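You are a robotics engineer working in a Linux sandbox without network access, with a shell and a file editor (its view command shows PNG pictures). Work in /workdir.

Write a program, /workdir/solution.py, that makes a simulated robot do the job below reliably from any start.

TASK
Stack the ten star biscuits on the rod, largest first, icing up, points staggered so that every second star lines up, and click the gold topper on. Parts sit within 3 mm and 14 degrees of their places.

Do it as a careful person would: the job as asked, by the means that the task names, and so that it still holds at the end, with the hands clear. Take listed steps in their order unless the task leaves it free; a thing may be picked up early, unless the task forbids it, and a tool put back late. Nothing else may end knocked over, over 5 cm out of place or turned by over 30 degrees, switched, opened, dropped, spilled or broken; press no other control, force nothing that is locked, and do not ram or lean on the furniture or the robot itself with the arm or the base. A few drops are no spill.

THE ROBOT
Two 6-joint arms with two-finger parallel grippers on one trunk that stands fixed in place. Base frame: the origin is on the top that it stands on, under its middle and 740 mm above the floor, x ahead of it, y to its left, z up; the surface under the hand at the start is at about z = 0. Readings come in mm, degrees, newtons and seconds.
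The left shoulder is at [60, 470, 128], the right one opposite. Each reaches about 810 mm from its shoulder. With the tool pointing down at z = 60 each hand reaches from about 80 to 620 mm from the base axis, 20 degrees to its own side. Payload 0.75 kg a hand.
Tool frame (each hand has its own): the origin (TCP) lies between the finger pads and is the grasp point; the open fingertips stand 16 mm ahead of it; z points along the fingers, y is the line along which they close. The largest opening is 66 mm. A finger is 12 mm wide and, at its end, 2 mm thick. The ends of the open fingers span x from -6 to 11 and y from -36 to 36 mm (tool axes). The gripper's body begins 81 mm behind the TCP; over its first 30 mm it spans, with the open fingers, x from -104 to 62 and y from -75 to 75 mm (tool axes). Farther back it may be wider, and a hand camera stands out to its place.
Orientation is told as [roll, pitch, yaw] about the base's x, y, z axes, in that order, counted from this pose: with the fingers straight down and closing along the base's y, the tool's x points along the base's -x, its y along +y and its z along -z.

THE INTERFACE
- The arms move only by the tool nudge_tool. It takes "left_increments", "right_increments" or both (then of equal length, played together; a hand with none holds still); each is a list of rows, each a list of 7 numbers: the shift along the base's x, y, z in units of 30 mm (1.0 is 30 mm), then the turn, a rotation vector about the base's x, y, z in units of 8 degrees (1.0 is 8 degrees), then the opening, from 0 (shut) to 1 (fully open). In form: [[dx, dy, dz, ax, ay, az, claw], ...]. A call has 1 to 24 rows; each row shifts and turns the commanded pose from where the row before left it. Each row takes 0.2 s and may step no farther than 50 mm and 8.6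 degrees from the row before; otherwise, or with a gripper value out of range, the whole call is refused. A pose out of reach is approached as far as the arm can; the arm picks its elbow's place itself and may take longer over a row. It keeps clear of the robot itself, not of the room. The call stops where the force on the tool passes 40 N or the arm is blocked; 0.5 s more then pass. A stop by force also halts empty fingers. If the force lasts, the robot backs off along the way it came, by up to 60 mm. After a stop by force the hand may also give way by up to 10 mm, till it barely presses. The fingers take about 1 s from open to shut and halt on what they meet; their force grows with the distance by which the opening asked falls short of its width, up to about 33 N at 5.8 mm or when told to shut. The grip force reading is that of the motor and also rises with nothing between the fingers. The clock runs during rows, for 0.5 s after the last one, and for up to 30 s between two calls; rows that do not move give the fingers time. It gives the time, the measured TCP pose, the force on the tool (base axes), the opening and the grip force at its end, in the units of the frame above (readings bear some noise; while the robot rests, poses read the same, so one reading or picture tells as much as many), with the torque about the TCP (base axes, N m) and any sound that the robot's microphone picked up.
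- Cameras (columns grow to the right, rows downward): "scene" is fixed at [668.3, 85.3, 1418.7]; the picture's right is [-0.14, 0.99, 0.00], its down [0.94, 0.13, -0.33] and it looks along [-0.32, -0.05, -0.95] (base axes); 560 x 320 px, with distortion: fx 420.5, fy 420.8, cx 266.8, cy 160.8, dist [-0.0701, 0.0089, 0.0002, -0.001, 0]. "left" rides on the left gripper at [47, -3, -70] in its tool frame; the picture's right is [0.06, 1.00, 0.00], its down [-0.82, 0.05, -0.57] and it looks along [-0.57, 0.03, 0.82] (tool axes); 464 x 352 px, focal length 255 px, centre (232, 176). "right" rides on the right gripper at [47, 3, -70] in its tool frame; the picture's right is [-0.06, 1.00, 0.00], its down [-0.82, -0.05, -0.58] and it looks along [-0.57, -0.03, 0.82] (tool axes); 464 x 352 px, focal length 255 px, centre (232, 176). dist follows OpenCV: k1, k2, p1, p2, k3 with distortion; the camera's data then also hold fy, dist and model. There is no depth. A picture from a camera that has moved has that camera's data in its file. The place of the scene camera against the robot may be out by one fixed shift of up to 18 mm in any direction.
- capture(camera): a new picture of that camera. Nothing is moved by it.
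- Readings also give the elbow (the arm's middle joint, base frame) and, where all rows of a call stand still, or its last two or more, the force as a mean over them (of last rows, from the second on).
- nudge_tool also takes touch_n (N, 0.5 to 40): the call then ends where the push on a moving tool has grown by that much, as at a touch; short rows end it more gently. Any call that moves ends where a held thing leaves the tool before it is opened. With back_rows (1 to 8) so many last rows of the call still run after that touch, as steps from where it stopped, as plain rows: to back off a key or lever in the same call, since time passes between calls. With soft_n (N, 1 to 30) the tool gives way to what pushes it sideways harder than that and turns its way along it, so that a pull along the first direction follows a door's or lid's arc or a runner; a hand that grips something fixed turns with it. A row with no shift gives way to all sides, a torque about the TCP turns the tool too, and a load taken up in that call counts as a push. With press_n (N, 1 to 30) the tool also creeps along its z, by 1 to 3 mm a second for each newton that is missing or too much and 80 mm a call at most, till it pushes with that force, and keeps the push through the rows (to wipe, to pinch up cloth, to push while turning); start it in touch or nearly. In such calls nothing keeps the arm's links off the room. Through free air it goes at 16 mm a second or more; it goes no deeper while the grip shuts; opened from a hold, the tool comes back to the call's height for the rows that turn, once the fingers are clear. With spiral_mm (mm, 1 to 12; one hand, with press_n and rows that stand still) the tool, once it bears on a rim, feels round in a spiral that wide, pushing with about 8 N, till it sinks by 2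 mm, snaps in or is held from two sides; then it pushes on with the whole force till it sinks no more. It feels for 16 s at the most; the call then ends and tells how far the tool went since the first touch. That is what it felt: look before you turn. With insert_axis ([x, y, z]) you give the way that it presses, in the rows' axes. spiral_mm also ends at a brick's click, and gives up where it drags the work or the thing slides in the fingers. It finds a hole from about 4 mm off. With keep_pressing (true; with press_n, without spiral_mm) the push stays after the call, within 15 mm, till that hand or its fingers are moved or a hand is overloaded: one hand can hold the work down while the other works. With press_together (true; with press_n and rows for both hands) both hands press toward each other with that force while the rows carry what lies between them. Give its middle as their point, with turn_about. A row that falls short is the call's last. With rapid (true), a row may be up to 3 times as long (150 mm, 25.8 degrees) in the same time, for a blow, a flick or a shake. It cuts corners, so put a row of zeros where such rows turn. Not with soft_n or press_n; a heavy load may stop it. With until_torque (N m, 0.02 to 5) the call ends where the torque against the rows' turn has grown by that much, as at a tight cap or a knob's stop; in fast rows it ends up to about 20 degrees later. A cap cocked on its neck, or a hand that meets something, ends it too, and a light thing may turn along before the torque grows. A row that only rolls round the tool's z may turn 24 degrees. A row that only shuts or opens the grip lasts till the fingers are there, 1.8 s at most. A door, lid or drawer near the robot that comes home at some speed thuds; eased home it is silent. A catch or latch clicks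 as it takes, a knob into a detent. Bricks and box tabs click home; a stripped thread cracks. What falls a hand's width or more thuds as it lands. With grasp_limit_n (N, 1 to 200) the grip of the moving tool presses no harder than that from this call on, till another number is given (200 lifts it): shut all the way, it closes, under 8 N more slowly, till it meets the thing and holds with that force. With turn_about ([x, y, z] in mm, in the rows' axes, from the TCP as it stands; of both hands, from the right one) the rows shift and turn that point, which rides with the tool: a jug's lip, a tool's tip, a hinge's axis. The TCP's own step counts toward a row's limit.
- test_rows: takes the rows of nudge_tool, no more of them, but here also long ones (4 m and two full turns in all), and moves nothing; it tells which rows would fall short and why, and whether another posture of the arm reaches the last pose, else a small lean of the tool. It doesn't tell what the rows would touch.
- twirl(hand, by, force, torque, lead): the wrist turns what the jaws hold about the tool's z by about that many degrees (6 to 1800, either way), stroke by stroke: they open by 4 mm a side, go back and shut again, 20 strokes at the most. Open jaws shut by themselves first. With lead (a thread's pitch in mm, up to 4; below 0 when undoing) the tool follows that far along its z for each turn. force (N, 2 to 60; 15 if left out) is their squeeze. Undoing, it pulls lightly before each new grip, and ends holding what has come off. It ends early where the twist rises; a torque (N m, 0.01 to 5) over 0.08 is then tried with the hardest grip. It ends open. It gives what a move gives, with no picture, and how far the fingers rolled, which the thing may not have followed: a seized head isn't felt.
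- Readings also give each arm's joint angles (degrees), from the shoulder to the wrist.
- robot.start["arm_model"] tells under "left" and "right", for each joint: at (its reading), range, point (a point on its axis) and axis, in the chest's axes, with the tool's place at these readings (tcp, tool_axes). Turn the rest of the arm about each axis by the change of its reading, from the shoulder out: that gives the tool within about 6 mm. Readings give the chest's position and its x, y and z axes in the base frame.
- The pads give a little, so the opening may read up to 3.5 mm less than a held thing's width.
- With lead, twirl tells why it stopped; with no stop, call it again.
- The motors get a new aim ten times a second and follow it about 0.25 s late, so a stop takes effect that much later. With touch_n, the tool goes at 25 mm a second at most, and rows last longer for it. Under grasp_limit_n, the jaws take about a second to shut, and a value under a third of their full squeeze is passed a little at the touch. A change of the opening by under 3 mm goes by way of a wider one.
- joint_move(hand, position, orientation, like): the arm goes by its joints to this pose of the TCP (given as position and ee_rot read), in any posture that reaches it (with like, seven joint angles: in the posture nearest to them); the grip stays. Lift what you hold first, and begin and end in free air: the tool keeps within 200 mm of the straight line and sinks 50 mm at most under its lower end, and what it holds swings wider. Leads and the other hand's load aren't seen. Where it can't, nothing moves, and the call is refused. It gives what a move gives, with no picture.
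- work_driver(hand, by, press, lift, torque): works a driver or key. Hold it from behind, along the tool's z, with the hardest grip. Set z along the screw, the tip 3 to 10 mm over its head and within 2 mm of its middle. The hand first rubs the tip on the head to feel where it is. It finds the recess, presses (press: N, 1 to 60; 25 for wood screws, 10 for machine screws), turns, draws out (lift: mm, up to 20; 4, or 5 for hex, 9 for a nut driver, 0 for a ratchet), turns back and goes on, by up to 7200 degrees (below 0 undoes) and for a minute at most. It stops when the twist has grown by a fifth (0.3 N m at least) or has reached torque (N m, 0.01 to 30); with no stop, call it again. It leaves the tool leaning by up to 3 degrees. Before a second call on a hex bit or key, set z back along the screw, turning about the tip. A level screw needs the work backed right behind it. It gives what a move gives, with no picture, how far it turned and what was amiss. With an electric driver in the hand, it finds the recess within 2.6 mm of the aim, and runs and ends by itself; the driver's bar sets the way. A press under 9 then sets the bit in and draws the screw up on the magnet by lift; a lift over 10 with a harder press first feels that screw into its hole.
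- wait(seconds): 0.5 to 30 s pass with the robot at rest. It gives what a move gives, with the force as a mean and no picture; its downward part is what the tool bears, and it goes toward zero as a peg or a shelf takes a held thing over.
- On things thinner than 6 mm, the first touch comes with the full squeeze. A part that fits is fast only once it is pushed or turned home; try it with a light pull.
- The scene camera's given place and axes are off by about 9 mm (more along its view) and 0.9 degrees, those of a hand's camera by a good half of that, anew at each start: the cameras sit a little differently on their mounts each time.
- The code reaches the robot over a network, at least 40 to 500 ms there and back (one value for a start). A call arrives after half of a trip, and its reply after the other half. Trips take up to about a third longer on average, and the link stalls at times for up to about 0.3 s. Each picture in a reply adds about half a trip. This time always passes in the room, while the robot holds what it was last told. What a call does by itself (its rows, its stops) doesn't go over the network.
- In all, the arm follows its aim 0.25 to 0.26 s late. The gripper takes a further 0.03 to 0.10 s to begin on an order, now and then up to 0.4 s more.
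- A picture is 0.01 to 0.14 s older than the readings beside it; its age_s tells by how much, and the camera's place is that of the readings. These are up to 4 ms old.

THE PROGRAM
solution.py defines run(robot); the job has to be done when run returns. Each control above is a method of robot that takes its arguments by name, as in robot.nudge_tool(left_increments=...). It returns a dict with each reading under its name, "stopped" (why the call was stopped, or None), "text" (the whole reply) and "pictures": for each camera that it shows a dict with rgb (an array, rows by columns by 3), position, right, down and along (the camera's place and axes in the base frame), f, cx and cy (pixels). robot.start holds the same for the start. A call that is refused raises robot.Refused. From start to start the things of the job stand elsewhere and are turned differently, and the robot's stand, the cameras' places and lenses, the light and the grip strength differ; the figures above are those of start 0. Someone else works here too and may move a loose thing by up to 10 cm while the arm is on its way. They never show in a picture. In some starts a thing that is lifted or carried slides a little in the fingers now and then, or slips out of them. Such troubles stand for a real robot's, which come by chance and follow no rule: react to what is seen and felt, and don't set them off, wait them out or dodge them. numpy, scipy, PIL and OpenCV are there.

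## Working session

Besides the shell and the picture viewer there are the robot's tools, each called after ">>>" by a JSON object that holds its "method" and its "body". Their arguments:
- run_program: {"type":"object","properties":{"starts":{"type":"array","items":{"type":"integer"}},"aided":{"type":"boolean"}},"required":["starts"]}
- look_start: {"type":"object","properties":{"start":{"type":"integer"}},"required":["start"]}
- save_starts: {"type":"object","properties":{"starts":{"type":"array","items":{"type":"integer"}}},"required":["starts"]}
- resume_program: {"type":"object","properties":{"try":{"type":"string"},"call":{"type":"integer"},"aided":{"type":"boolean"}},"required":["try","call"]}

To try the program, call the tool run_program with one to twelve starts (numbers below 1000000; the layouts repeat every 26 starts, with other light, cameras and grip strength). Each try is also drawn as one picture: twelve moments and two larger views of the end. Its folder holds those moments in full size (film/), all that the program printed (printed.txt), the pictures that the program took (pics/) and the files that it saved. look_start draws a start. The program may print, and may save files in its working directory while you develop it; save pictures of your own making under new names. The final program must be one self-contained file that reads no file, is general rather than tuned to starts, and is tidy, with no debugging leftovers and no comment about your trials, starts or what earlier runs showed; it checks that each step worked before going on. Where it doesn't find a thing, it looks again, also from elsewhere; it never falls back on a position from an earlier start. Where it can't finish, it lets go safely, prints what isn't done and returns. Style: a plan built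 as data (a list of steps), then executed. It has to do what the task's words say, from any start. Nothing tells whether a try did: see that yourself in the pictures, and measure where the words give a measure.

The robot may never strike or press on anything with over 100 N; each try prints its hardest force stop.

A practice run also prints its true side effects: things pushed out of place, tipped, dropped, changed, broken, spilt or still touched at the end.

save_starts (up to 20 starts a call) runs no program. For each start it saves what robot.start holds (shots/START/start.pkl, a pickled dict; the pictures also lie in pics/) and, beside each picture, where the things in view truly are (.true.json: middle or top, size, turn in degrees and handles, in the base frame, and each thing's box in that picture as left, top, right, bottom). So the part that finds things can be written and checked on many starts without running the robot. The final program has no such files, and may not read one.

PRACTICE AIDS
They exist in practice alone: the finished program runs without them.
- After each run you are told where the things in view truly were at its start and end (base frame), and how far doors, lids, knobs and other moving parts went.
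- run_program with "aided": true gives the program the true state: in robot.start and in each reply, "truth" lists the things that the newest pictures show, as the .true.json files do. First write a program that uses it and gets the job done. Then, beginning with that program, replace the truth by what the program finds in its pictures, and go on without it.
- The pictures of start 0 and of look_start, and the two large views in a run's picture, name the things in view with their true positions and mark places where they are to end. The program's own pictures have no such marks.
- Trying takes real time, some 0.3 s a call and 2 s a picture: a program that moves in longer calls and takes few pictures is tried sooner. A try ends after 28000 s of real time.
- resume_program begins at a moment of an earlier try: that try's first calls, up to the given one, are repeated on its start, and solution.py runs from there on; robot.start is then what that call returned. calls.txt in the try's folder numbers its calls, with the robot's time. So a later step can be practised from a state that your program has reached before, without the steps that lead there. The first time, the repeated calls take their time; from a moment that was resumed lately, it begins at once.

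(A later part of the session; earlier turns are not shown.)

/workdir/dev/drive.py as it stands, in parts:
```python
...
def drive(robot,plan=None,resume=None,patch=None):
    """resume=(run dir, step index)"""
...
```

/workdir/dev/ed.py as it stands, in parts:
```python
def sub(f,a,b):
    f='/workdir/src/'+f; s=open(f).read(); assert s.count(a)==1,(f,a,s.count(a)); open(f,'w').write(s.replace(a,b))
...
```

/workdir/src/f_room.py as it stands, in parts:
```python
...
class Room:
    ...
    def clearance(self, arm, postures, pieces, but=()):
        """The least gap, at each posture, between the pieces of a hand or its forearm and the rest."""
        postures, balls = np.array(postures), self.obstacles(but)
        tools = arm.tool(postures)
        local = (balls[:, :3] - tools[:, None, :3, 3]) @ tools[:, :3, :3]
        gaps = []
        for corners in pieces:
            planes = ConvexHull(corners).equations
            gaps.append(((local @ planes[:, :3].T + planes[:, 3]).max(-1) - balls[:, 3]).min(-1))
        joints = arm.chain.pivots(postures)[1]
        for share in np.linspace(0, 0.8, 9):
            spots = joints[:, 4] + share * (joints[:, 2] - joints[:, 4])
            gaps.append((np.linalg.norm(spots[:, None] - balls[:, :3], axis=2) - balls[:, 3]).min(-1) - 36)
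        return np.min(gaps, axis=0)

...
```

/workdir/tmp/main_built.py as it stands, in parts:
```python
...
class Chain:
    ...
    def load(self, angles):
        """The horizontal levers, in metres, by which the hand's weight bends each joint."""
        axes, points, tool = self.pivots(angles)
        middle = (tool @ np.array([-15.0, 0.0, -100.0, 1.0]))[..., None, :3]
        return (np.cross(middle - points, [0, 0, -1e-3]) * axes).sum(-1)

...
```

```bash
cd /workdir && sed -n 331,640p src/g_job.py
```

```text
        arm.part, arm.held = part, np.linalg.inv(arm.tool()) @ frame
        self.lose(part, frame)
        self.lift(arm)
        self.feel(arm)
        return arm

    def lift(self, arm):
        """Raises a held part clear of the table, or of the rod if it is on it."""
        frame = arm.tool() @ arm.held
        rise = (ROD_TOP + 17 if self.at_rod(frame) else 45) - frame[2, 3]
        if rise > 3:
            arm.glide(raised(arm.tool(), rise), 6)

    # -------- letting go

    def unwedge(self, arm, star, frame):
        """Leans the open hand back until its fingers come out of a tight star; returns whether they did."""
        for lean in (48, 53, 57, 57, 60):
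            arm.glide(frame @ star.fingers_at(6.0, 5.8, lean), 1.5)
            arm.glide(frame @ star.fingers_at(2.5, 9, lean), 1.5)
            arm.glide(frame @ star.fingers_at(3.0, 19, lean), 3)
            guesses = [shifted(frame, shift + [0, 0, 5]) for shift in grid((4, 4, 10), 2)]
            found, share = locate(star, [arm.look()], guesses, [3, 3, 3, 3, 3, 5])
            if share > 0.5 and found[2, 3] < frame[2, 3] + 4:
                return True
        return False

    def back_off(self, arm):
        arm.glide(raised(arm.tool(), 16), 4)
        arm.glide(arm.tool() @ pose([0, 0, -45]))

    def let_go(self, arm, places):
        """Opens the fingers, notes where the part is left and draws the hand clear."""
        part, frame = arm.part, levelled(arm.tool() @ arm.held)
        arm.grip(part.opening)
        if part.tight and not self.unwedge(arm, part, frame):
            raise Trouble(f"{part.name} sticks in the open fingers")
        arm.part, places[part] = None, frame
        self.back_off(arm)

    def resting_place(self, arm):
        """A free pose on the table for the held part, near by, from which it can be taken up well."""
        part, grasp, balls = arm.part, np.linalg.inv(arm.held), self.room.obstacles()
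        radius = np.linalg.norm(part.corners[:, :2], axis=1).max()
        spots = [spot for spot in grid((200, 360, 0), 40)[:, :2] + [300, 0]
                 if (np.linalg.norm(balls[:, :2] - spot, axis=1) - balls[:, 3]).min() > radius + 15]
        options = []
        for spot in sorted(spots, key=lambda spot: np.linalg.norm(spot - arm.tool()[:2, 3])):
            frames = [flat_pose(*spot, 0, yaw) for yaw in range(0, 360, 30)]
            for cost, frame in self.ways(arm, part, frames, [grasp, raised(grasp, 45)] + part.exits())[:1]:
                options.append((cost + self.choose(part, frame)[0], frame))
            if any(cost < 5 + len(options) for cost, _ in options) or len(options) > 30:
                break
        if not options:
            raise Trouble(f"there is no place to put {part.name} down")
        return min(options, key=lambda option: option[0])[1]

    def set_down(self, arm):
        """Puts the held part on a free place of the table."""
        frame, grasp = self.resting_place(arm), np.linalg.inv(arm.held)
        self.room.go(arm, arm.posture(raised(frame @ grasp, 45)))
        self.feel(arm)
        goal = frame @ np.linalg.inv(arm.held)
        arm.poise(goal, arm.held[:3, 3], 8)
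        arm.plunge(goal, arm.held[:3, 3], 1.0)
        self.let_go(arm, self.room.loose)

    # -------- stacking

    def on_rod(self, arm, yaw, height):
        """The tool's pose that holds its part level on the rod's axis."""
        return flat_pose(*self.room.tip[:2], height, yaw) @ pose([-HOLE_BEYOND, 0, 0]) @ np.linalg.inv(arm.held)

    def viewpoint(self, arm, yaw, side):
        """A posture to one side of the rod from which its tip shows past the part in the hand."""
        lens, home = arm.mount(), self.on_rod(arm, yaw, ROD_TOP)
        sights = grid((0.81, 0.31, 0), 0.04) + [0, -0.33, 1]
        margins = np.minimum(0.9 - np.abs(sights[:, 0]), 0.68 + sights[:, 1])
        fingertips = [finger_outline(arm.width)[0].reshape(2, -1, 3)[index] for index in (0, 1)]
        for piece in fingertips + [carry(arm.held, piece) for piece in arm.part.pieces]:
            corners = carry(np.linalg.inv(lens), piece)
            margins = np.minimum(margins, outside(sights[:, :2], corners[:, :2] / corners[:, 2:]))
        sights, margins, depths = sights[margins > 0.06], margins[margins > 0.06], np.arange(100, 240, 15)
        tips = carry(lens, (depths[:, None, None] * sights).reshape(-1, 3))
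        risks = 8 * np.maximum(0, 16 - np.outer(depths, margins - 0.02)).ravel()
        body, options = hand_pieces(arm.width) + [carry(arm.held, arm.part.corners)], []
        for pitch, swivel in product((0, 10, 20, 30), (0, -15, 15, -30, 30)):
            turn = spin([0, 0, yaw + swivel]) @ spin([0, -pitch, 0]) @ spin([0, 0, -yaw]) @ home[:3, :3]
            places = self.room.tip - tips @ turn.T
            aside = side * (places + turn @ lens[:3, 3] - self.room.tip) @ direction(yaw + 90)
            costs = np.linalg.norm(places - home[:3, 3], axis=1) + 4 * pitch + 3 * abs(swivel) + risks
            fit = (aside > 42) & (places[:, 2] + (body[-1] @ turn[2]).min() > ROD_TOP + 15)
            options += [(cost, place, turn) for cost, place in zip(costs[fit], places[fit])]
        for _, place, turn in sorted(options, key=lambda option: option[0]):
            posture = arm.posture(pose(place, turn))
            if posture is not None and self.room.clearance(arm, [posture], body)[0] > 15:
                return posture
        raise Trouble(f"the {arm.side} camera gets no view of the rod")

    def aim(self, arm, yaw):
        """Looks at the rod's tip from both sides."""
        views = []
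        for side in (-1, 1):
            self.room.go(arm, self.viewpoint(arm, yaw, side))
            views.append(arm.look())
            views[-1].hide(arm.part, self.feel(arm, views[-1]))
        tip, shares = fit_rod(views, self.room.tip, min(70, ROD_TOP - arm.part.seat - 4))
        if shares.min() < 0.5:
            self.find_stand()
            raise Trouble("the rod is not where it was")
        self.room.tip = tip

    def probe(self, arm, goal):
        """Lowers the part onto the rod's tip by small steps; False as soon as it tips up or stops."""
        hole, before = arm.held[:3, 3], arm.held
        for depth in (2.5, 4.5, 9.0):
            arm.plunge(goal, hole, depth)
            reached = self.room.tip[2] - self.feel(arm)[2, 3]
            slip = difference(arm.held, before)
            if reached > 3.5:
                return True
            if np.linalg.norm(slip[3:]) > 2.5 or np.linalg.norm(slip[:2]) > 2 or reached < depth - 3.5:
                break
        return False

    def thread(self, arm, yaw):
        """Feels the part's hole onto the rod's tip, always at the likeliest spot not yet tried."""
        spots = np.array(list(product(np.arange(-7, 7.1, 0.25), np.arange(-7, 7.1, 0.25), [0])))
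        odds = (1 + (spots[:, 0] / 3) ** 2 + (spots[:, 1] / 2) ** 2) ** -3
        turn, top = spin([0, 0, yaw]), self.room.tip[2]
        for _ in range(12):
            if not self.ways_on(arm, arm.part, np.linalg.inv(arm.held), [yaw]):
                break
            spot = spots[ndimage.gaussian_filter(odds.reshape(57, 57), 4).argmax()]
            arm.poise(shifted(self.on_rod(arm, yaw, top), turn @ spot), arm.held[:3, 3], 15)
            self.feel(arm)
            goal, hole = shifted(self.on_rod(arm, yaw, top), turn @ spot), arm.held[:3, 3]
            arm.plunge(goal, hole, -5.5)
            arm.centre(goal, hole, 0.6)
            if self.probe(arm, goal):
                return
            landed = spot - turn.T @ arm.miss(goal, hole)[:3] * [1, 1, 0]
            odds *= 1 - 0.9 * np.exp(-(np.linalg.norm(spots - landed, axis=1) / 1.9) ** 4)
            arm.glide(raised(arm.tool(), 10))
        raise Trouble(f"{arm.part.name} does not go onto the rod")

    def lower(self, arm, yaw):
        """Guides a threaded star down the rod, step by step, until it rests on the stack.

        The hand keeps a little ahead: the hole's near side slides on the rod, its far side would tip and lock.
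        """
        star, lead = arm.part, 1.3
        frame, seat = arm.tool() @ arm.held, star.seat + self.room.tip[2] - ROD_TOP
        for _ in range(14):
            if not self.ways_on(arm, star, np.linalg.inv(arm.held), [yaw]):
                raise Trouble(f"{star.name} has shifted in the fingers")
            way = frame[2, 3] - seat - 4
            if way < 5:
                break
            drop = 0 if tilt_of(frame) > 6 else way / np.ceil(way / (24 if star.tight else 36))
            before = arm.held
            arm.glide(shifted(self.on_rod(arm, yaw, frame[2, 3] - drop), lead * direction(yaw)), 5)
            frame = self.feel(arm)
            if difference(arm.held, before)[4] < -1:
                lead = min(lead + 0.9, 4)
        if way > 5 or arm.plunge(self.on_rod(arm, yaw, seat), arm.held[:3, 3], 0.0) < -5:
            raise Trouble(f"{star.name} sticks on the rod")

    def fetch(self, part):
        """Brings a part onto the rod's tip; returns the arm that holds it and the part's turn."""
        arm = next((arm for arm in self.arms if arm.part), None) or self.pick(part)
        ways = self.ways_on(arm, part, np.linalg.inv(arm.held))
        if not ways:
            self.set_down(arm)
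            raise Trouble(f"{part.name} has to be gripped anew")
        yaw = yaw_of(ways[0][1])
        self.make_way(arm)
        self.aim(arm, yaw)
        arm.sounds = ""
        self.thread(arm, yaw)
        return arm, yaw

    def missing(self, part):
        return part not in {*self.room.loose, *self.room.stack, *(arm.part for arm in self.arms)}

    def stack(self, k):
        """Puts a star on the rod and checks that it lies there as it should."""
        star = self.stars[k]
        if self.missing(star):
            self.find(star)
        if star not in self.room.stack or not self.sits(star):
            arm, yaw = self.fetch(star)
            self.lower(arm, yaw)
            self.let_go(arm, self.room.stack)
            frame = self.on_stack(arm.look(), star)
            if frame is None:
                self.lose(star, self.room.stack[star])
                raise Trouble(f"{star.name} does not show on the stack")
            self.room.stack[star] = frame
        if not self.sits(star):
            raise Trouble(f"{star.name} is not staggered")

    def sits(self, star):
        return star.k == 0 or abs(wrap(yaw_of(self.room.stack[star]) - self.right_yaw(star), 72)) < 7

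    def crown(self):
        """Presses the topper onto the rod until it clicks, and checks that it stays there."""
        if self.missing(self.topper):
            self.find(self.topper)
        if not any(self.clicked(arm) for arm in self.arms):
            arm, yaw = self.fetch(self.topper)
            for depth in np.arange(9, 18, 1.5):
                if not self.clicked(arm):
                    arm.plunge(self.on_rod(arm, yaw, self.room.tip[2]), arm.held[:3, 3], depth)
            if not self.clicked(arm):
                raise Trouble("the topper does not click")
        arm = next(arm for arm in self.arms if self.clicked(arm))
        if arm.part:
            self.let_go(arm, self.room.stack)
        if self.on_stack(arm.look(), self.topper) is None:
            arm.sounds = ""
            self.lose(self.topper, self.room.stack[self.topper])
            raise Trouble("the topper does not show on the rod")

    def clicked(self, arm):
        """Whether the topper was heard to click in this hand."""
        ours = arm.part is self.topper or self.topper in self.room.stack
        return ours and ("snap" in arm.sounds or "click" in arm.sounds)

    def withdraw(self):
        """Puts down what a hand still holds and takes both hands clear."""
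        for arm in self.arms:
            if arm.part:
                self.set_down(arm)
            self.park(arm)

    # -------- getting over troubles

    def holds(self, arm):
        """Whether the part is still between the fingers."""
        arm.grip(0)
        if arm.width < arm.part.span * 0.7 - 4:
            return False
        try:
            self.feel(arm)
        except Trouble:
            return False
        return True

    def recover(self):
        """Takes stock of the hands and brings them into free air."""
        for arm in self.arms:
            if self.clicked(arm):
                continue
            if arm.part and self.holds(arm):
                self.lift(arm)
                continue
            if arm.part:
                self.lose(arm.part, arm.tool() @ arm.held)
                arm.grip(arm.part.opening)
                arm.part = None
            if arm.tool()[2, 3] < ROD_TOP + 45:
                self.back_off(arm)

    def attempt(self, step, *arguments):
        """Does a step of the plan, anew after each trouble; returns the last trouble, or None when it is done."""
        trouble = None
        for _ in range(TRIES):
            try:
                if trouble or step == "withdraw":
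                    self.recover()
                return getattr(self, step)(*arguments)
            except Exception as error:
                trouble = error
        return trouble


PLAN = [("finding the parts", "survey"),
        *[(f"stacking star {k + 1}", "stack", k) for k in range(STARS)],
        ("clicking the topper on", "crown"),
        ("taking the hands clear", "withdraw")]


def run(robot):
    job = Job(robot)
    for index, (_, *step) in enumerate(PLAN):
        trouble = job.attempt(*step)
        if trouble:
            job.attempt("withdraw")
            print(f"Stopped: {trouble}. Not done: {', '.join(name for name, *_ in PLAN[index:])}.")
            return
```

```bash
cd /workdir && cat dev/drive.py dev/off.py dev/probes.py dev/lg.sh dev/show.py dev/ed.py dev/wrap.py dev/dry.py; ls
```

```text
"""dev driver: logging + checkpoints around the real program"""
import os; os.environ.setdefault('OMP_NUM_THREADS','1')
import sys,pickle,functools,traceback,time,numpy as np
import wrap
np.set_printoptions(precision=2,suppress=True,linewidth=200)
def instrument(m,robot,out):
    def log(*a): print(f'[{robot.n}]',*a,file=out); out.flush()
    def brief(F): return np.r_[F[:3,3],m.spin_of(F[:3,:3]@m.spin([0,0,-m.bearing(F[:3,0])]))[:2],m.bearing(F[:3,0])]
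    def after(obj,name,fn):
        f=getattr(obj,name)
        @functools.wraps(f)
        def g(*a,**k):
            r=f(*a,**k)
            try: fn(r,*a,**k)
            except Exception as e: log('logfail',name,repr(e))
            return r
        setattr(obj,name,g)
    def loc(r,shape,views,*a,**k):
        v=views[-1]; H=np.linalg.inv(v.tool)@r[0]; lev=m.hand_turn(0,24)
        log('  locate',shape.name,brief(r[0]).round(1),'%.2f'%r[1],'in hand',brief(m.pose((0,0,0),lev)@H).round(1),'w',v.width)
    after(m,'locate',loc)
    after(m,'fit_rod',lambda r,views,g,*a,**k:log('  rod',r[0],'share',r[1]))
    def err(arm,goal):
        T=arm.tool();p=arm.held[:3,3] if arm.part else m.TIP_FRONT;B=m.spin([0,0,-m.bearing(-goal[:3,0])])
        return np.r_[B@(m.carry(T,p)-m.carry(goal,p)),B@m.difference(T,goal)[3:]]
    after(m.Arm,'glide',lambda r,arm,goal,*a,**k:log(' glide z=%.1f'%goal[2,3],'err',err(arm,goal).round(1),'F',arm.force))
    def err2(arm,goal,p):
        B=m.spin([0,0,-m.bearing(-goal[:3,0])]); e=-arm.miss(goal,p); return np.r_[B@e[:3],B@e[3:]].round(1)
    after(m.Arm,'centre',lambda r,arm,goal,p,*a,**k:log(' centre','err',err2(arm,goal,p),'q',arm.angles.round(0)))
    after(m.Arm,'plunge',lambda r,arm,goal,p,d:log(' plunge %.1f'%d,'err',err2(arm,goal,p),'F',arm.force))
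    after(m.Arm,'grip',lambda r,arm,w,**k:log(' grip %.1f'%w,'->',arm.width,arm.reply[arm.side+'_grip_force']))
    def ch(r,job,part,*a,**k): r[1] and log('choose',part.name,r[1].side,brief(r[2]),'lean',r[3],'cost %.1f'%r[0])
    after(m.Job,'choose',ch)
    after(m.Job,'probe',lambda r,job,arm,g:log('PROBE',arm.part.name,arm.side,r))
    fol=m.Arm.follow; rec=open('follow.pkl','wb')
    def follow(arm,postures,**k):
        b,l=arm.angles.copy(),arm.lag.copy(); fol(arm,postures,**k)
        if arm.reply.get('heard'): log('HEARD',arm.reply['heard'])
        rows=robot.last.get(arm.side+'_increments'); pickle.dump(dict(n=robot.n,side=arm.side,before=b,lag=l,path=np.array(postures),after=arm.angles,lag2=arm.lag,F=arm.force,load=arm.chain.load(b),held=bool(arm.part)),rec); rec.flush()
    m.Arm.follow=follow
    for name in ('survey','stack','crown','withdraw','recover'):
        def w(f):
            def g(*a,**k):
                try: return f(*a,**k)
                except m.Trouble: raise
                except Exception: log('BUG',traceback.format_exc()); print('BUG'); raise
            return g
        setattr(m.Job,name,w(getattr(m.Job,name)))
    init=m.Trouble.__init__
    def ti(s,*a): init(s,*a); log('TROUBLE',*a); print(robot.n,*a)
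    m.Trouble.__init__=ti
    return log
def drive(robot,plan=None,resume=None,patch=None):
    """resume=(run dir, step index)"""
    m=wrap.build(True); robot=wrap.Logged(robot); out=open('log.txt','w'); log=instrument(m,robot,out); m.log=log
    if patch: patch(m)
    first=0
    if resume:
        first=resume[1]; robot.n,job=pickle.load(open(f'/workdir/runs/{resume[0]}/ck{first}.pkl','rb')); job.robot=robot
        for a in job.arms: a.robot=robot
        for st in job.stars: st.__init__(st.k)
        for key,val in dict(last_seen={},vacated=[]).items(): vars(job).setdefault(key,val)
    else: job=m.Job(robot)
    for i,(step,*args) in list(enumerate(plan(m) if plan else [p[1:] for p in m.PLAN]))[first:]:
        pickle.dump((robot.n,job),open(f'ck{i}.pkl','wb')); log('=== step',i,step if isinstance(step,str) else '',args)
        try:
            if callable(step): step(job,*args)
            elif hasattr(job,'attempt'):
                t=job.attempt(step,*args)
                if t: print('gave up at',step,args,repr(t)); break
            else: getattr(job,step)(*args)
        except Exception as e:
            traceback.print_exc(file=out); print('failed at',step,args,repr(e)); break
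    pickle.dump((robot.n,job),open(f'ck99.pkl','wb'))
    out.close()
import sys,pickle; sys.path.insert(0,'/workdir/dev')
import wrap; m=wrap.build(); import numpy as np, cv2
from layouts import layout
np.set_printoptions(precision=2,suppress=True,linewidth=170)
class R: pass
def load(d):
    rep=wrap.replies(d); r=R(); r.start=rep[0][2]
    arms={s:m.Arm(r,s) for s in('left','right')}; views=[]
    for i,(name,kw,x) in enumerate(rep[1:],1):
        if name=='capture':
            if kw['camera']=='scene': continue
            a=arms[kw['camera']]; v=m.View(a,x['pictures'][a.side],a.angles); v.n=i; views.append(v)
        elif 'left_position' in x:
            for a in arms.values():
                if a.side+'_increments' in kw or name=='wait': a.read(x)
    return r,arms,views
def draw(v,pts=(),scale=2,cols=((0,0,255),(255,0,0),(0,255,255),(255,0,255))):
    im=cv2.resize(v.rgb.astype(np.uint8)[:,:,::-1],None,fx=scale,fy=scale,interpolation=cv2.INTER_CUBIC)
    for P,c in zip(pts,cols):
        for p in np.reshape(P,(-1,2)):
            if np.isfinite(p).all() and np.abs(p).max()<3000: cv2.circle(im,(int(p[0]*scale),int(p[1]*scale)),1,c,-1)
    return im
def sheet(ims,cols,out='/workdir/tmp/a.png'):
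    ims=list(ims)
    while len(ims)%cols: ims.append(ims[0]*0)
    cv2.imwrite(out,np.vstack([np.hstack(ims[i:i+cols]) for i in range(0,len(ims),cols)]))
def loadck(d,ck=99):
    """job from a checkpoint + the views of that run, with that job's calibration"""
    _,job=pickle.load(open(f'/workdir/runs/{d}/ck{ck}.pkl','rb')); rep=wrap.replies('/workdir/runs/'+d); views={}
    first=min(int(l[1:l.index(']')]) for l in open(f'/workdir/runs/{d}/log.txt') if l[0]=='[')
    arms={a.side:a for a in job.arms}
    for i,(name,kw,x) in enumerate(rep):
        if name=='capture':
            if kw['camera']=='scene': continue
            a=arms[kw['camera']]; p=x['pictures'][a.side]; views[first+i]=m.View(a,p,a.angles)
        elif 'left_position' in x:
            for a in arms.values(): a.read(x)
    return job,views
import sys,re,glob,numpy as np
for run in sys.argv[1:]:
  for d in sorted(glob.glob(f'/workdir/runs/{run}*')):
    seq=[]; print(d[14:])
    for l in open(d+'/log.txt'):
        nums=lambda s:np.array(list(map(float,re.findall(r'-?\d+\.?\d*',s))))
        if '  rod ' in l: tip=nums(l[l.index('rod ['):].split(']')[0]); seq=[]
        if ' centre ' in l: seq=[]
        if 'locate' in l:
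            g=re.findall(r'\[([^\]]*)\]',l); f=nums(g[1]); h=nums(g[2]); seq.append((f,h))
        if 'PROBE' in l:
            o=[]
            for f,h in seq:
                c,s=np.cos(np.radians(f[5])),np.sin(np.radians(f[5])); e=f[:3]-tip
                o.append('(%.1f %.1f z%.1f p%.0f)'%(c*e[0]+s*e[1],-s*e[0]+c*e[1],e[2],h[4]))
            print(' ',l.split(']')[0][1:],l.split('PROBE')[1].strip(),*o)
#!/bin/sh
# lg.sh RUN [from [to]] : compact log
grep -v '^ *\(File\|~\|\^\)' /workdir/runs/$1*/log.txt | sed 's/  */ /g; s/\[ /[/g; s/ \]/]/g' | awk -v a=${2:-0} -v b=${3:-99999} '{n=substr($1,2)+0; if (substr($1,1,1)!="[" || (n>=a && n<=b)) print}' | cut -c1-150
import sys; sys.path.insert(0,'/workdir/dev')
from off import *
job,views=loadck(sys.argv[1]); cols=int(sys.argv[2]); sc=float(sys.argv[3])
ims=[]
for n in map(int,sys.argv[4:]):
    im=cv2.resize(views[n].rgb.astype(np.uint8)[:,:,::-1],None,fx=sc,fy=sc,interpolation=cv2.INTER_CUBIC); cv2.putText(im,str(n),(5,18),0,.6,(0,0,255),2); ims.append(im)
sheet(ims,cols)
def sub(f,a,b):
    f='/workdir/src/'+f; s=open(f).read(); assert s.count(a)==1,(f,a,s.count(a)); open(f,'w').write(s.replace(a,b))
def func(f,start,end,new):
    f='/workdir/src/'+f; s=open(f).read(); i=s.index(start); j=s.index(end,i+1) if end else len(s); open(f,'w').write(s[:i]+new+s[j:])
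"""dev harness: logs replies, builds main from src/*.py"""
import glob,pickle,time,types,sys,os
def source(): return ''.join(open(f).read() for f in sorted(glob.glob('/workdir/src/*.py')))
def build(save=False):
    m=types.ModuleType('main'); sys.modules['main']=m; s=source()
    path='/workdir/tmp/main_built.py'
    if save: path=os.path.abspath('main_built.py')
    open(path,'w').write(s); exec(compile(s,path,'exec'),m.__dict__); return m
class Logged:
    def __init__(s,robot): s._r=robot; s.start=robot.start; s.Refused=robot.Refused; s.n=0; s.f=open('replies.pkl','wb'); pickle.dump(('start',{},robot.start),s.f)
    def __getattr__(s,name):
        if name.startswith('__'): raise AttributeError(name)
        fn=getattr(s._r,name)
        def call(**kw):
            r=fn(**kw); s.n+=1; s.last=kw; pickle.dump((name,kw,r),s.f); s.f.flush(); return r
        return call
    def __reduce__(s): return (str,('robot',))
def replies(d):
    f=open(d+'/replies.pkl','rb'); out=[]
    while True:
        try: out.append(pickle.load(f))
        except EOFError: return out
"""planner dry run on the true layouts"""
import sys,time; sys.path.insert(0,'/workdir/dev')
from off import *
def dry(s):
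    r=R(); r.start=pickle.load(open(f'/workdir/shots/{s}/start.pkl','rb')); job=m.Job(r); L=layout(s); room=job.room; out=[]; worst=[99]
    def travel(arm,*ps):
        pieces=m.hand_pieces(arm.width)+([m.carry(arm.held,arm.part.corners)] if arm.part else [])
        c=[arm.angles,*ps]; path=np.vstack([np.linspace(a,b,20) for a,b in zip(c,c[1:])])
        if room.tip is not None: worst[0]=min(worst[0],room.clearance(arm,path,pieces).min())
        arm.angles=np.array(ps[-1])
    m.Arm.travel=travel
    for a in job.arms: a.angles=m.polar_posture(a,*m.PARKED)
    for k in range(10):
        if k not in L: return print(s,'star',k,'unknown')
        room.loose[job.stars[k]]=m.flat_pose(L[k][0],L[k][1],0,L[k][2])
    t=L['star topper']; room.loose[job.topper]=m.flat_pose(t[0],t[1],0,t[2]); room.tip=np.r_[L['biscuit tree stand'][:2],153.]
    for part in job.stars+[job.topper]:
        try:
            worst[0]=99; t0=time.process_time()
            _,arm,frame,lean=job.choose(part,room.loose[part]); job.make_way(arm); arm.width=66
            room.go(arm,arm.posture(m.raised(frame@part.gate(lean),45)))
            arm.part,arm.held=part,np.linalg.inv(part.grasp(lean)); del room.loose[part]; arm.width=part.span; arm.claw=0
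            arm.angles=arm.posture(m.raised(frame@part.grasp(lean),45))
            ways=job.ways_on(arm,part,part.grasp(lean))
            if not ways: raise m.Trouble('no way on')
            yaw=m.yaw_of(ways[0][1])
            for side in (-1,1): room.go(arm,job.viewpoint(arm,yaw,side))
            out.append(f'{arm.side[0]}{lean}'+(f'(gap {worst[0]:.0f})' if worst[0]<8 else '')+(f'(cost {ways[0][0]:.0f})' if ways[0][0]>4 else '')+(f'({time.process_time()-t0:.0f}s)' if time.process_time()-t0>4 else ''))
        except m.Trouble as e:
            out.append(f'[{part.name}: {e}]'); room.loose.pop(part,None); yaw=0 if part is job.topper or not part.k else job.right_yaw(part); ways=None
        room.stack[part]=m.flat_pose(*room.tip[:2],part.seat,yaw)
        if ways: arm.angles=arm.posture(m.raised(room.stack[part]@part.grasp(lean),16)@m.pose([0,0,-45]))
        arm.part=None; arm.width=part.opening
    print(s,*out,flush=True)
if __name__=='__main__':
    for s in map(int,sys.argv[1:]): dry(s)
dev
pics
runs
shots
solution.py
src
start0
tmp
```

```bash
cd /workdir && python3 dev/probes.py 041 042 038 2>&1 | cut -c1-190; ls runs | tail -20; nproc; free -g | head -2; df -h /workdir | tail -1
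```

```text
041_start3
041_start7
  101 star 1 right True (-0.8 -0.8 z-4.1 p1)
  150 star 2 left False (-0.8 -0.6 z-1.5 p-3) (0.1 -0.5 z-2.1 p-5)
  156 star 2 left False (-0.9 -0.0 z-1.5 p-10)
  196 star 2 right True (-2.3 0.2 z-1.7 p6) (-2.1 0.3 z-5.6 p6)
  234 star 3 left True (-0.1 0.1 z-2.0 p5) (-0.1 0.1 z-2.0 p5) (-0.6 0.2 z-7.1 p5) (-0.6 0.2 z-7.1 p5)
  274 star 4 right True (-0.4 -0.6 z-2.5 p5) (-0.7 -0.8 z-3.4 p5) (-0.7 -0.3 z-12.3 p5)
  311 star 5 left True (-0.8 0.3 z-1.5 p-6) (-0.6 0.2 z-2.9 p-8) (0.2 0.6 z-9.6 p-10)
  346 star 6 left True (-0.1 -0.6 z-2.6 p-5) (0.8 -0.4 z-3.5 p-5) (1.8 -0.4 z-8.4 p-5)
  383 star 7 left False (-1.1 -0.2 z-1.7 p-0) (-0.3 -0.4 z-2.5 p-2) (0.5 -0.7 z-3.4 p-11)
  391 star 7 left False (-1.1 -0.2 z-2.1 p-13) (-0.4 -0.2 z-3.2 p-15)
  401 star 7 left True (-2.1 0.1 z-1.6 p-16) (-1.4 0.1 z-2.3 p-17) (-0.2 0.5 z-11.9 p-19)
  437 star 8 right True (-0.2 -0.1 z-2.5 p5) (-0.4 -0.1 z-2.6 p4) (2.8 0.6 z-12.3 p3) (0.3 -0.0 z-3.7 p-13)
  476 star 8 right False (-0.8 -0.1 z-1.8 p-1) (1.0 0.0 z-2.3 p-7)
042_start10
  81 star 1 right True (-0.4 0.1 z-3.9 p2)
  127 star 2 right False (-0.4 -0.6 z-2.2 p4) (0.1 -0.2 z-2.4 p3)
  134 star 2 right False (-1.9 0.1 z-1.3 p-3)
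  146 star 2 right False (1.3 0.7 z-3.2 p-3) (1.1 0.8 z-3.2 p-3) (1.2 0.6 z-2.2 p-16)
042_start4
038_start10
  229 star 1 right True (-0.3 -1.4 z-4.8 p3)
  290 star 2 right True (1.7 -0.3 z-5.1 p6)
038_start2
  155 star 1 right True (-0.2 -0.7 z-2.8 p3) (-0.3 -0.4 z-6.6 p2)
  208 star 2 left False (-0.9 0.2 z-2.2 p6) (-0.2 0.2 z-3.3 p2)
  215 star 2 left True (1.2 -0.3 z-4.3 p2)
  248 star 3 left True (0.3 0.1 z-5.0 p6)
  284 star 4 left True (0.4 -0.9 z-2.5 p-1) (0.3 -0.5 z-6.2 p-1)
  322 star 5 left True (-1.3 -0.8 z-2.1 p-0) (-1.3 -0.9 z-2.2 p-1) (-0.1 -0.3 z-7.2 p-1)
  365 star 6 left True (-0.3 -0.6 z-2.9 p6) (-0.4 -0.6 z-2.9 p6) (0.7 -0.3 z-9.8 p5)
  400 star 7 left True (-1.2 0.0 z-2.1 p-7) (-0.6 0.2 z-3.0 p-8) (1.4 0.5 z-8.0 p-15)
  432 star 8 right True (0.7 0.5 z-5.4 p-13)
  472 star 9 right True (-0.4 -0.1 z-1.2 p-1) (0.4 0.0 z-2.4 p-2) (1.7 0.3 z-4.3 p-14)
  507 star 10 left True (-0.1 0.1 z-2.6 p-7) (0.1 0.2 z-2.9 p-7) (2.1 0.0 z-5.2 p-17)
  536 the topper right False (0.5 -0.3 z-0.2 p1) (0.3 0.0 z-0.5 p1)
  544 the topper right True (-1.2 -0.2 z-4.8 p1)
038_start3
  124 star 1 right True (0.6 0.3 z-0.7 p5) (1.1 0.3 z-5.8 p5)
038_start7
028_start1
029_start1
030_start1
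031_start1
032_start1
033_start1
034_start1
035_start1
036_start1
037_start1
038_start10
038_start2
038_start3
038_start7
039_start3
040_start3
041_start3
041_start7
042_start10
042_start4
2
               total        used        free      shared  buff/cache   available
Mem:               3           0           3           0           0           3
/dev/vda        252G  2.9G   79G   4% /
```

```bash
cd /workdir && ls shots/3 shots/3/pics; python3 -c "
import json,glob
for f in sorted(glob.glob('shots/3/pics/*true.json'))[:1]:
    d=json.load(open(f)); print(f); print(json.dumps(d)[:1500])
"; cat dev/layouts.py; ls runs/042_start10 | head -30; ls runs/042_start10/pics | head; cat runs/042_start10/printed.txt | tail -30 | cut -c1-250
```

```text
shots/3:
pics
start.pkl

shots/3/pics:
000_left.json
000_left.png
000_left.true.json
000_right.json
000_right.png
000_right.true.json
000_scene.json
000_scene.png
000_scene.true.json
shots/3/pics/000_left.true.json
{"time_s": 0.0, "things": [{"name": "biscuit tree stand", "centre": [185.0, 23.0, 77.0], "size": [140.0, 140.0, 153.0], "yaw": 35.0, "tilt": 0, "foot_top_z": [0.0, 153.0]}, {"name": "iced star biscuit", "centre": [116.0, -271.0, 6.0], "size": [116.0, 111.0, 12.0], "yaw": -100.0, "tilt": 0, "foot_top_z": [0.0, 12.0]}, {"name": "iced star biscuit", "centre": [321.0, 460.0, 6.0], "size": [107.0, 103.0, 12.0], "yaw": -76.0, "tilt": 0, "foot_top_z": [0.0, 12.0], "box": [446, 28, 464, 51]}, {"name": "iced star biscuit", "centre": [446.0, 295.0, 6.0], "size": [99.0, 95.0, 12.0], "yaw": -125.0, "tilt": 0, "foot_top_z": [0.0, 12.0], "box": [278, 87, 364, 164]}, {"name": "iced star biscuit", "centre": [521.0, -113.0, 6.0], "size": [91.0, 87.0, 12.0], "yaw": -3.0, "tilt": 0, "foot_top_z": [0.0, 12.0], "box": [0, 145, 23, 175]},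 {"name": "iced star biscuit", "centre": [265.0, 264.0, 6.0], "size": [82.0, 79.0, 12.0], "yaw": -176.0, "tilt": 0, "foot_top_z": [0.0, 12.0]}, {"name": "iced star biscuit", "centre": [346.0, -169.0, 6.0], "size": [74.0, 71.0, 12.0], "yaw": -139.0, "tilt": 0, "foot_top_z": [0.0, 12.0]}, {"name": "iced star biscuit", "centre": [512.0, 56.0, 6.0], "size": [66.0, 63.0, 12.0], "yaw": 71.0, "tilt": 0, "foot_top_z": [0.0, 12.0], "box": [132, 170, 154, 198]}, {"name": "iced star biscuit", "centre": [282.0, -407.0, 6.0], "size": [57.0, 55.0, 12.0], "yaw": -112.0, "tilt": 0, "foot_top_z": [0.0, 12.0]}, {"name": "iced star biscuit", "centre": [400.0, -65.0, 6.0], "size": [4
import json,numpy as np
def layout(s):
    T={}
    for cam in ('scene','left','right'):
        for t in json.load(open(f'/workdir/shots/{s}/pics/000_{cam}.true.json'))['things']:
            n=t['name']
            if n=='iced star biscuit':
                k=int(round((116-t['size'][0])/8.35)); R=61-4.4*k; a=np.radians(t['yaw']+90)
                T[k]=(t['centre'][0]-0.08*R*np.cos(a),t['centre'][1]-0.08*R*np.sin(a),t['yaw']+90)
            else: T[n]=(t['centre'][0],t['centre'][1],t['yaw'])
    return T
calls.txt
ck0.pkl
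ck1.pkl
ck2.pkl
ck99.pkl
film
film.png
follow.pkl
log.txt
main_built.py
pics
printed.txt
replies.pkl
solution.py
000_left.json
000_left.png
000_right.json
000_right.png
000_scene.json
000_scene.png
005_left.json
005_left.png
008_left.json
008_left.png
147 star 2 does not go onto the rod
157 star 2 has to be gripped anew
175 the left camera gets no view of the rod
177 the left camera gets no view of the rod
gave up at stack [1] Trouble('the left camera gets no view of the rod')
```

```bash
cd /workdir && cat > tmp/e1.py <<'E'
import sys; sys.path.insert(0,'/workdir/dev')
from ed import *
sub('f_room.py','''        local = (balls[:, :3] - tools[:, None, :3, 3]) @ tools[:, :3, :3]
        gaps = []
        for corners in pieces:
            planes = ConvexHull(corners).equations
            gaps.append(((local @ planes[:, :3].T + planes[:, 3]).max(-1) - balls[:, 3]).min(-1))
''','''        local = np.linalg.inv(tools) @ np.c_[balls[:, :3], np.ones(len(balls))].T
        gaps = []
        for corners in pieces:
            planes = np.unique(ConvexHull(corners).equations.round(6), axis=0)
            gaps.append(((planes @ local).max(1) - balls[:, 3]).min(-1))
''')
sub('g_job.py','for depth in (2.5, 4.5, 9.0):','for depth in (2.5, 4.5, 6.5, 9.0):')
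sub('g_job.py','odds = (1 + (spots[:, 0] / 3) ** 2','odds = (1 + ((spots[:, 0] - 0.75) / 3) ** 2')
E
python3 tmp/e1.py && time python3 dev/dry.py 3 8
cat > solution.py <<'E'
import sys; sys.path.insert(0,'/workdir/dev'); import drive
def run(robot): drive.drive(robot,patch=lambda m:setattr(m,'TRIES',6))
E
```

```text
3 r27(cost 4) l30 l24 r30 l24 r18 l24 r18 l24 r18 r12
8 r27(cost 4) r30 l30 r24 l30 r24 r24 r18 l30 r24 r12
real	0m36.095s
user	0m35.997s
sys	0m0.297s
```

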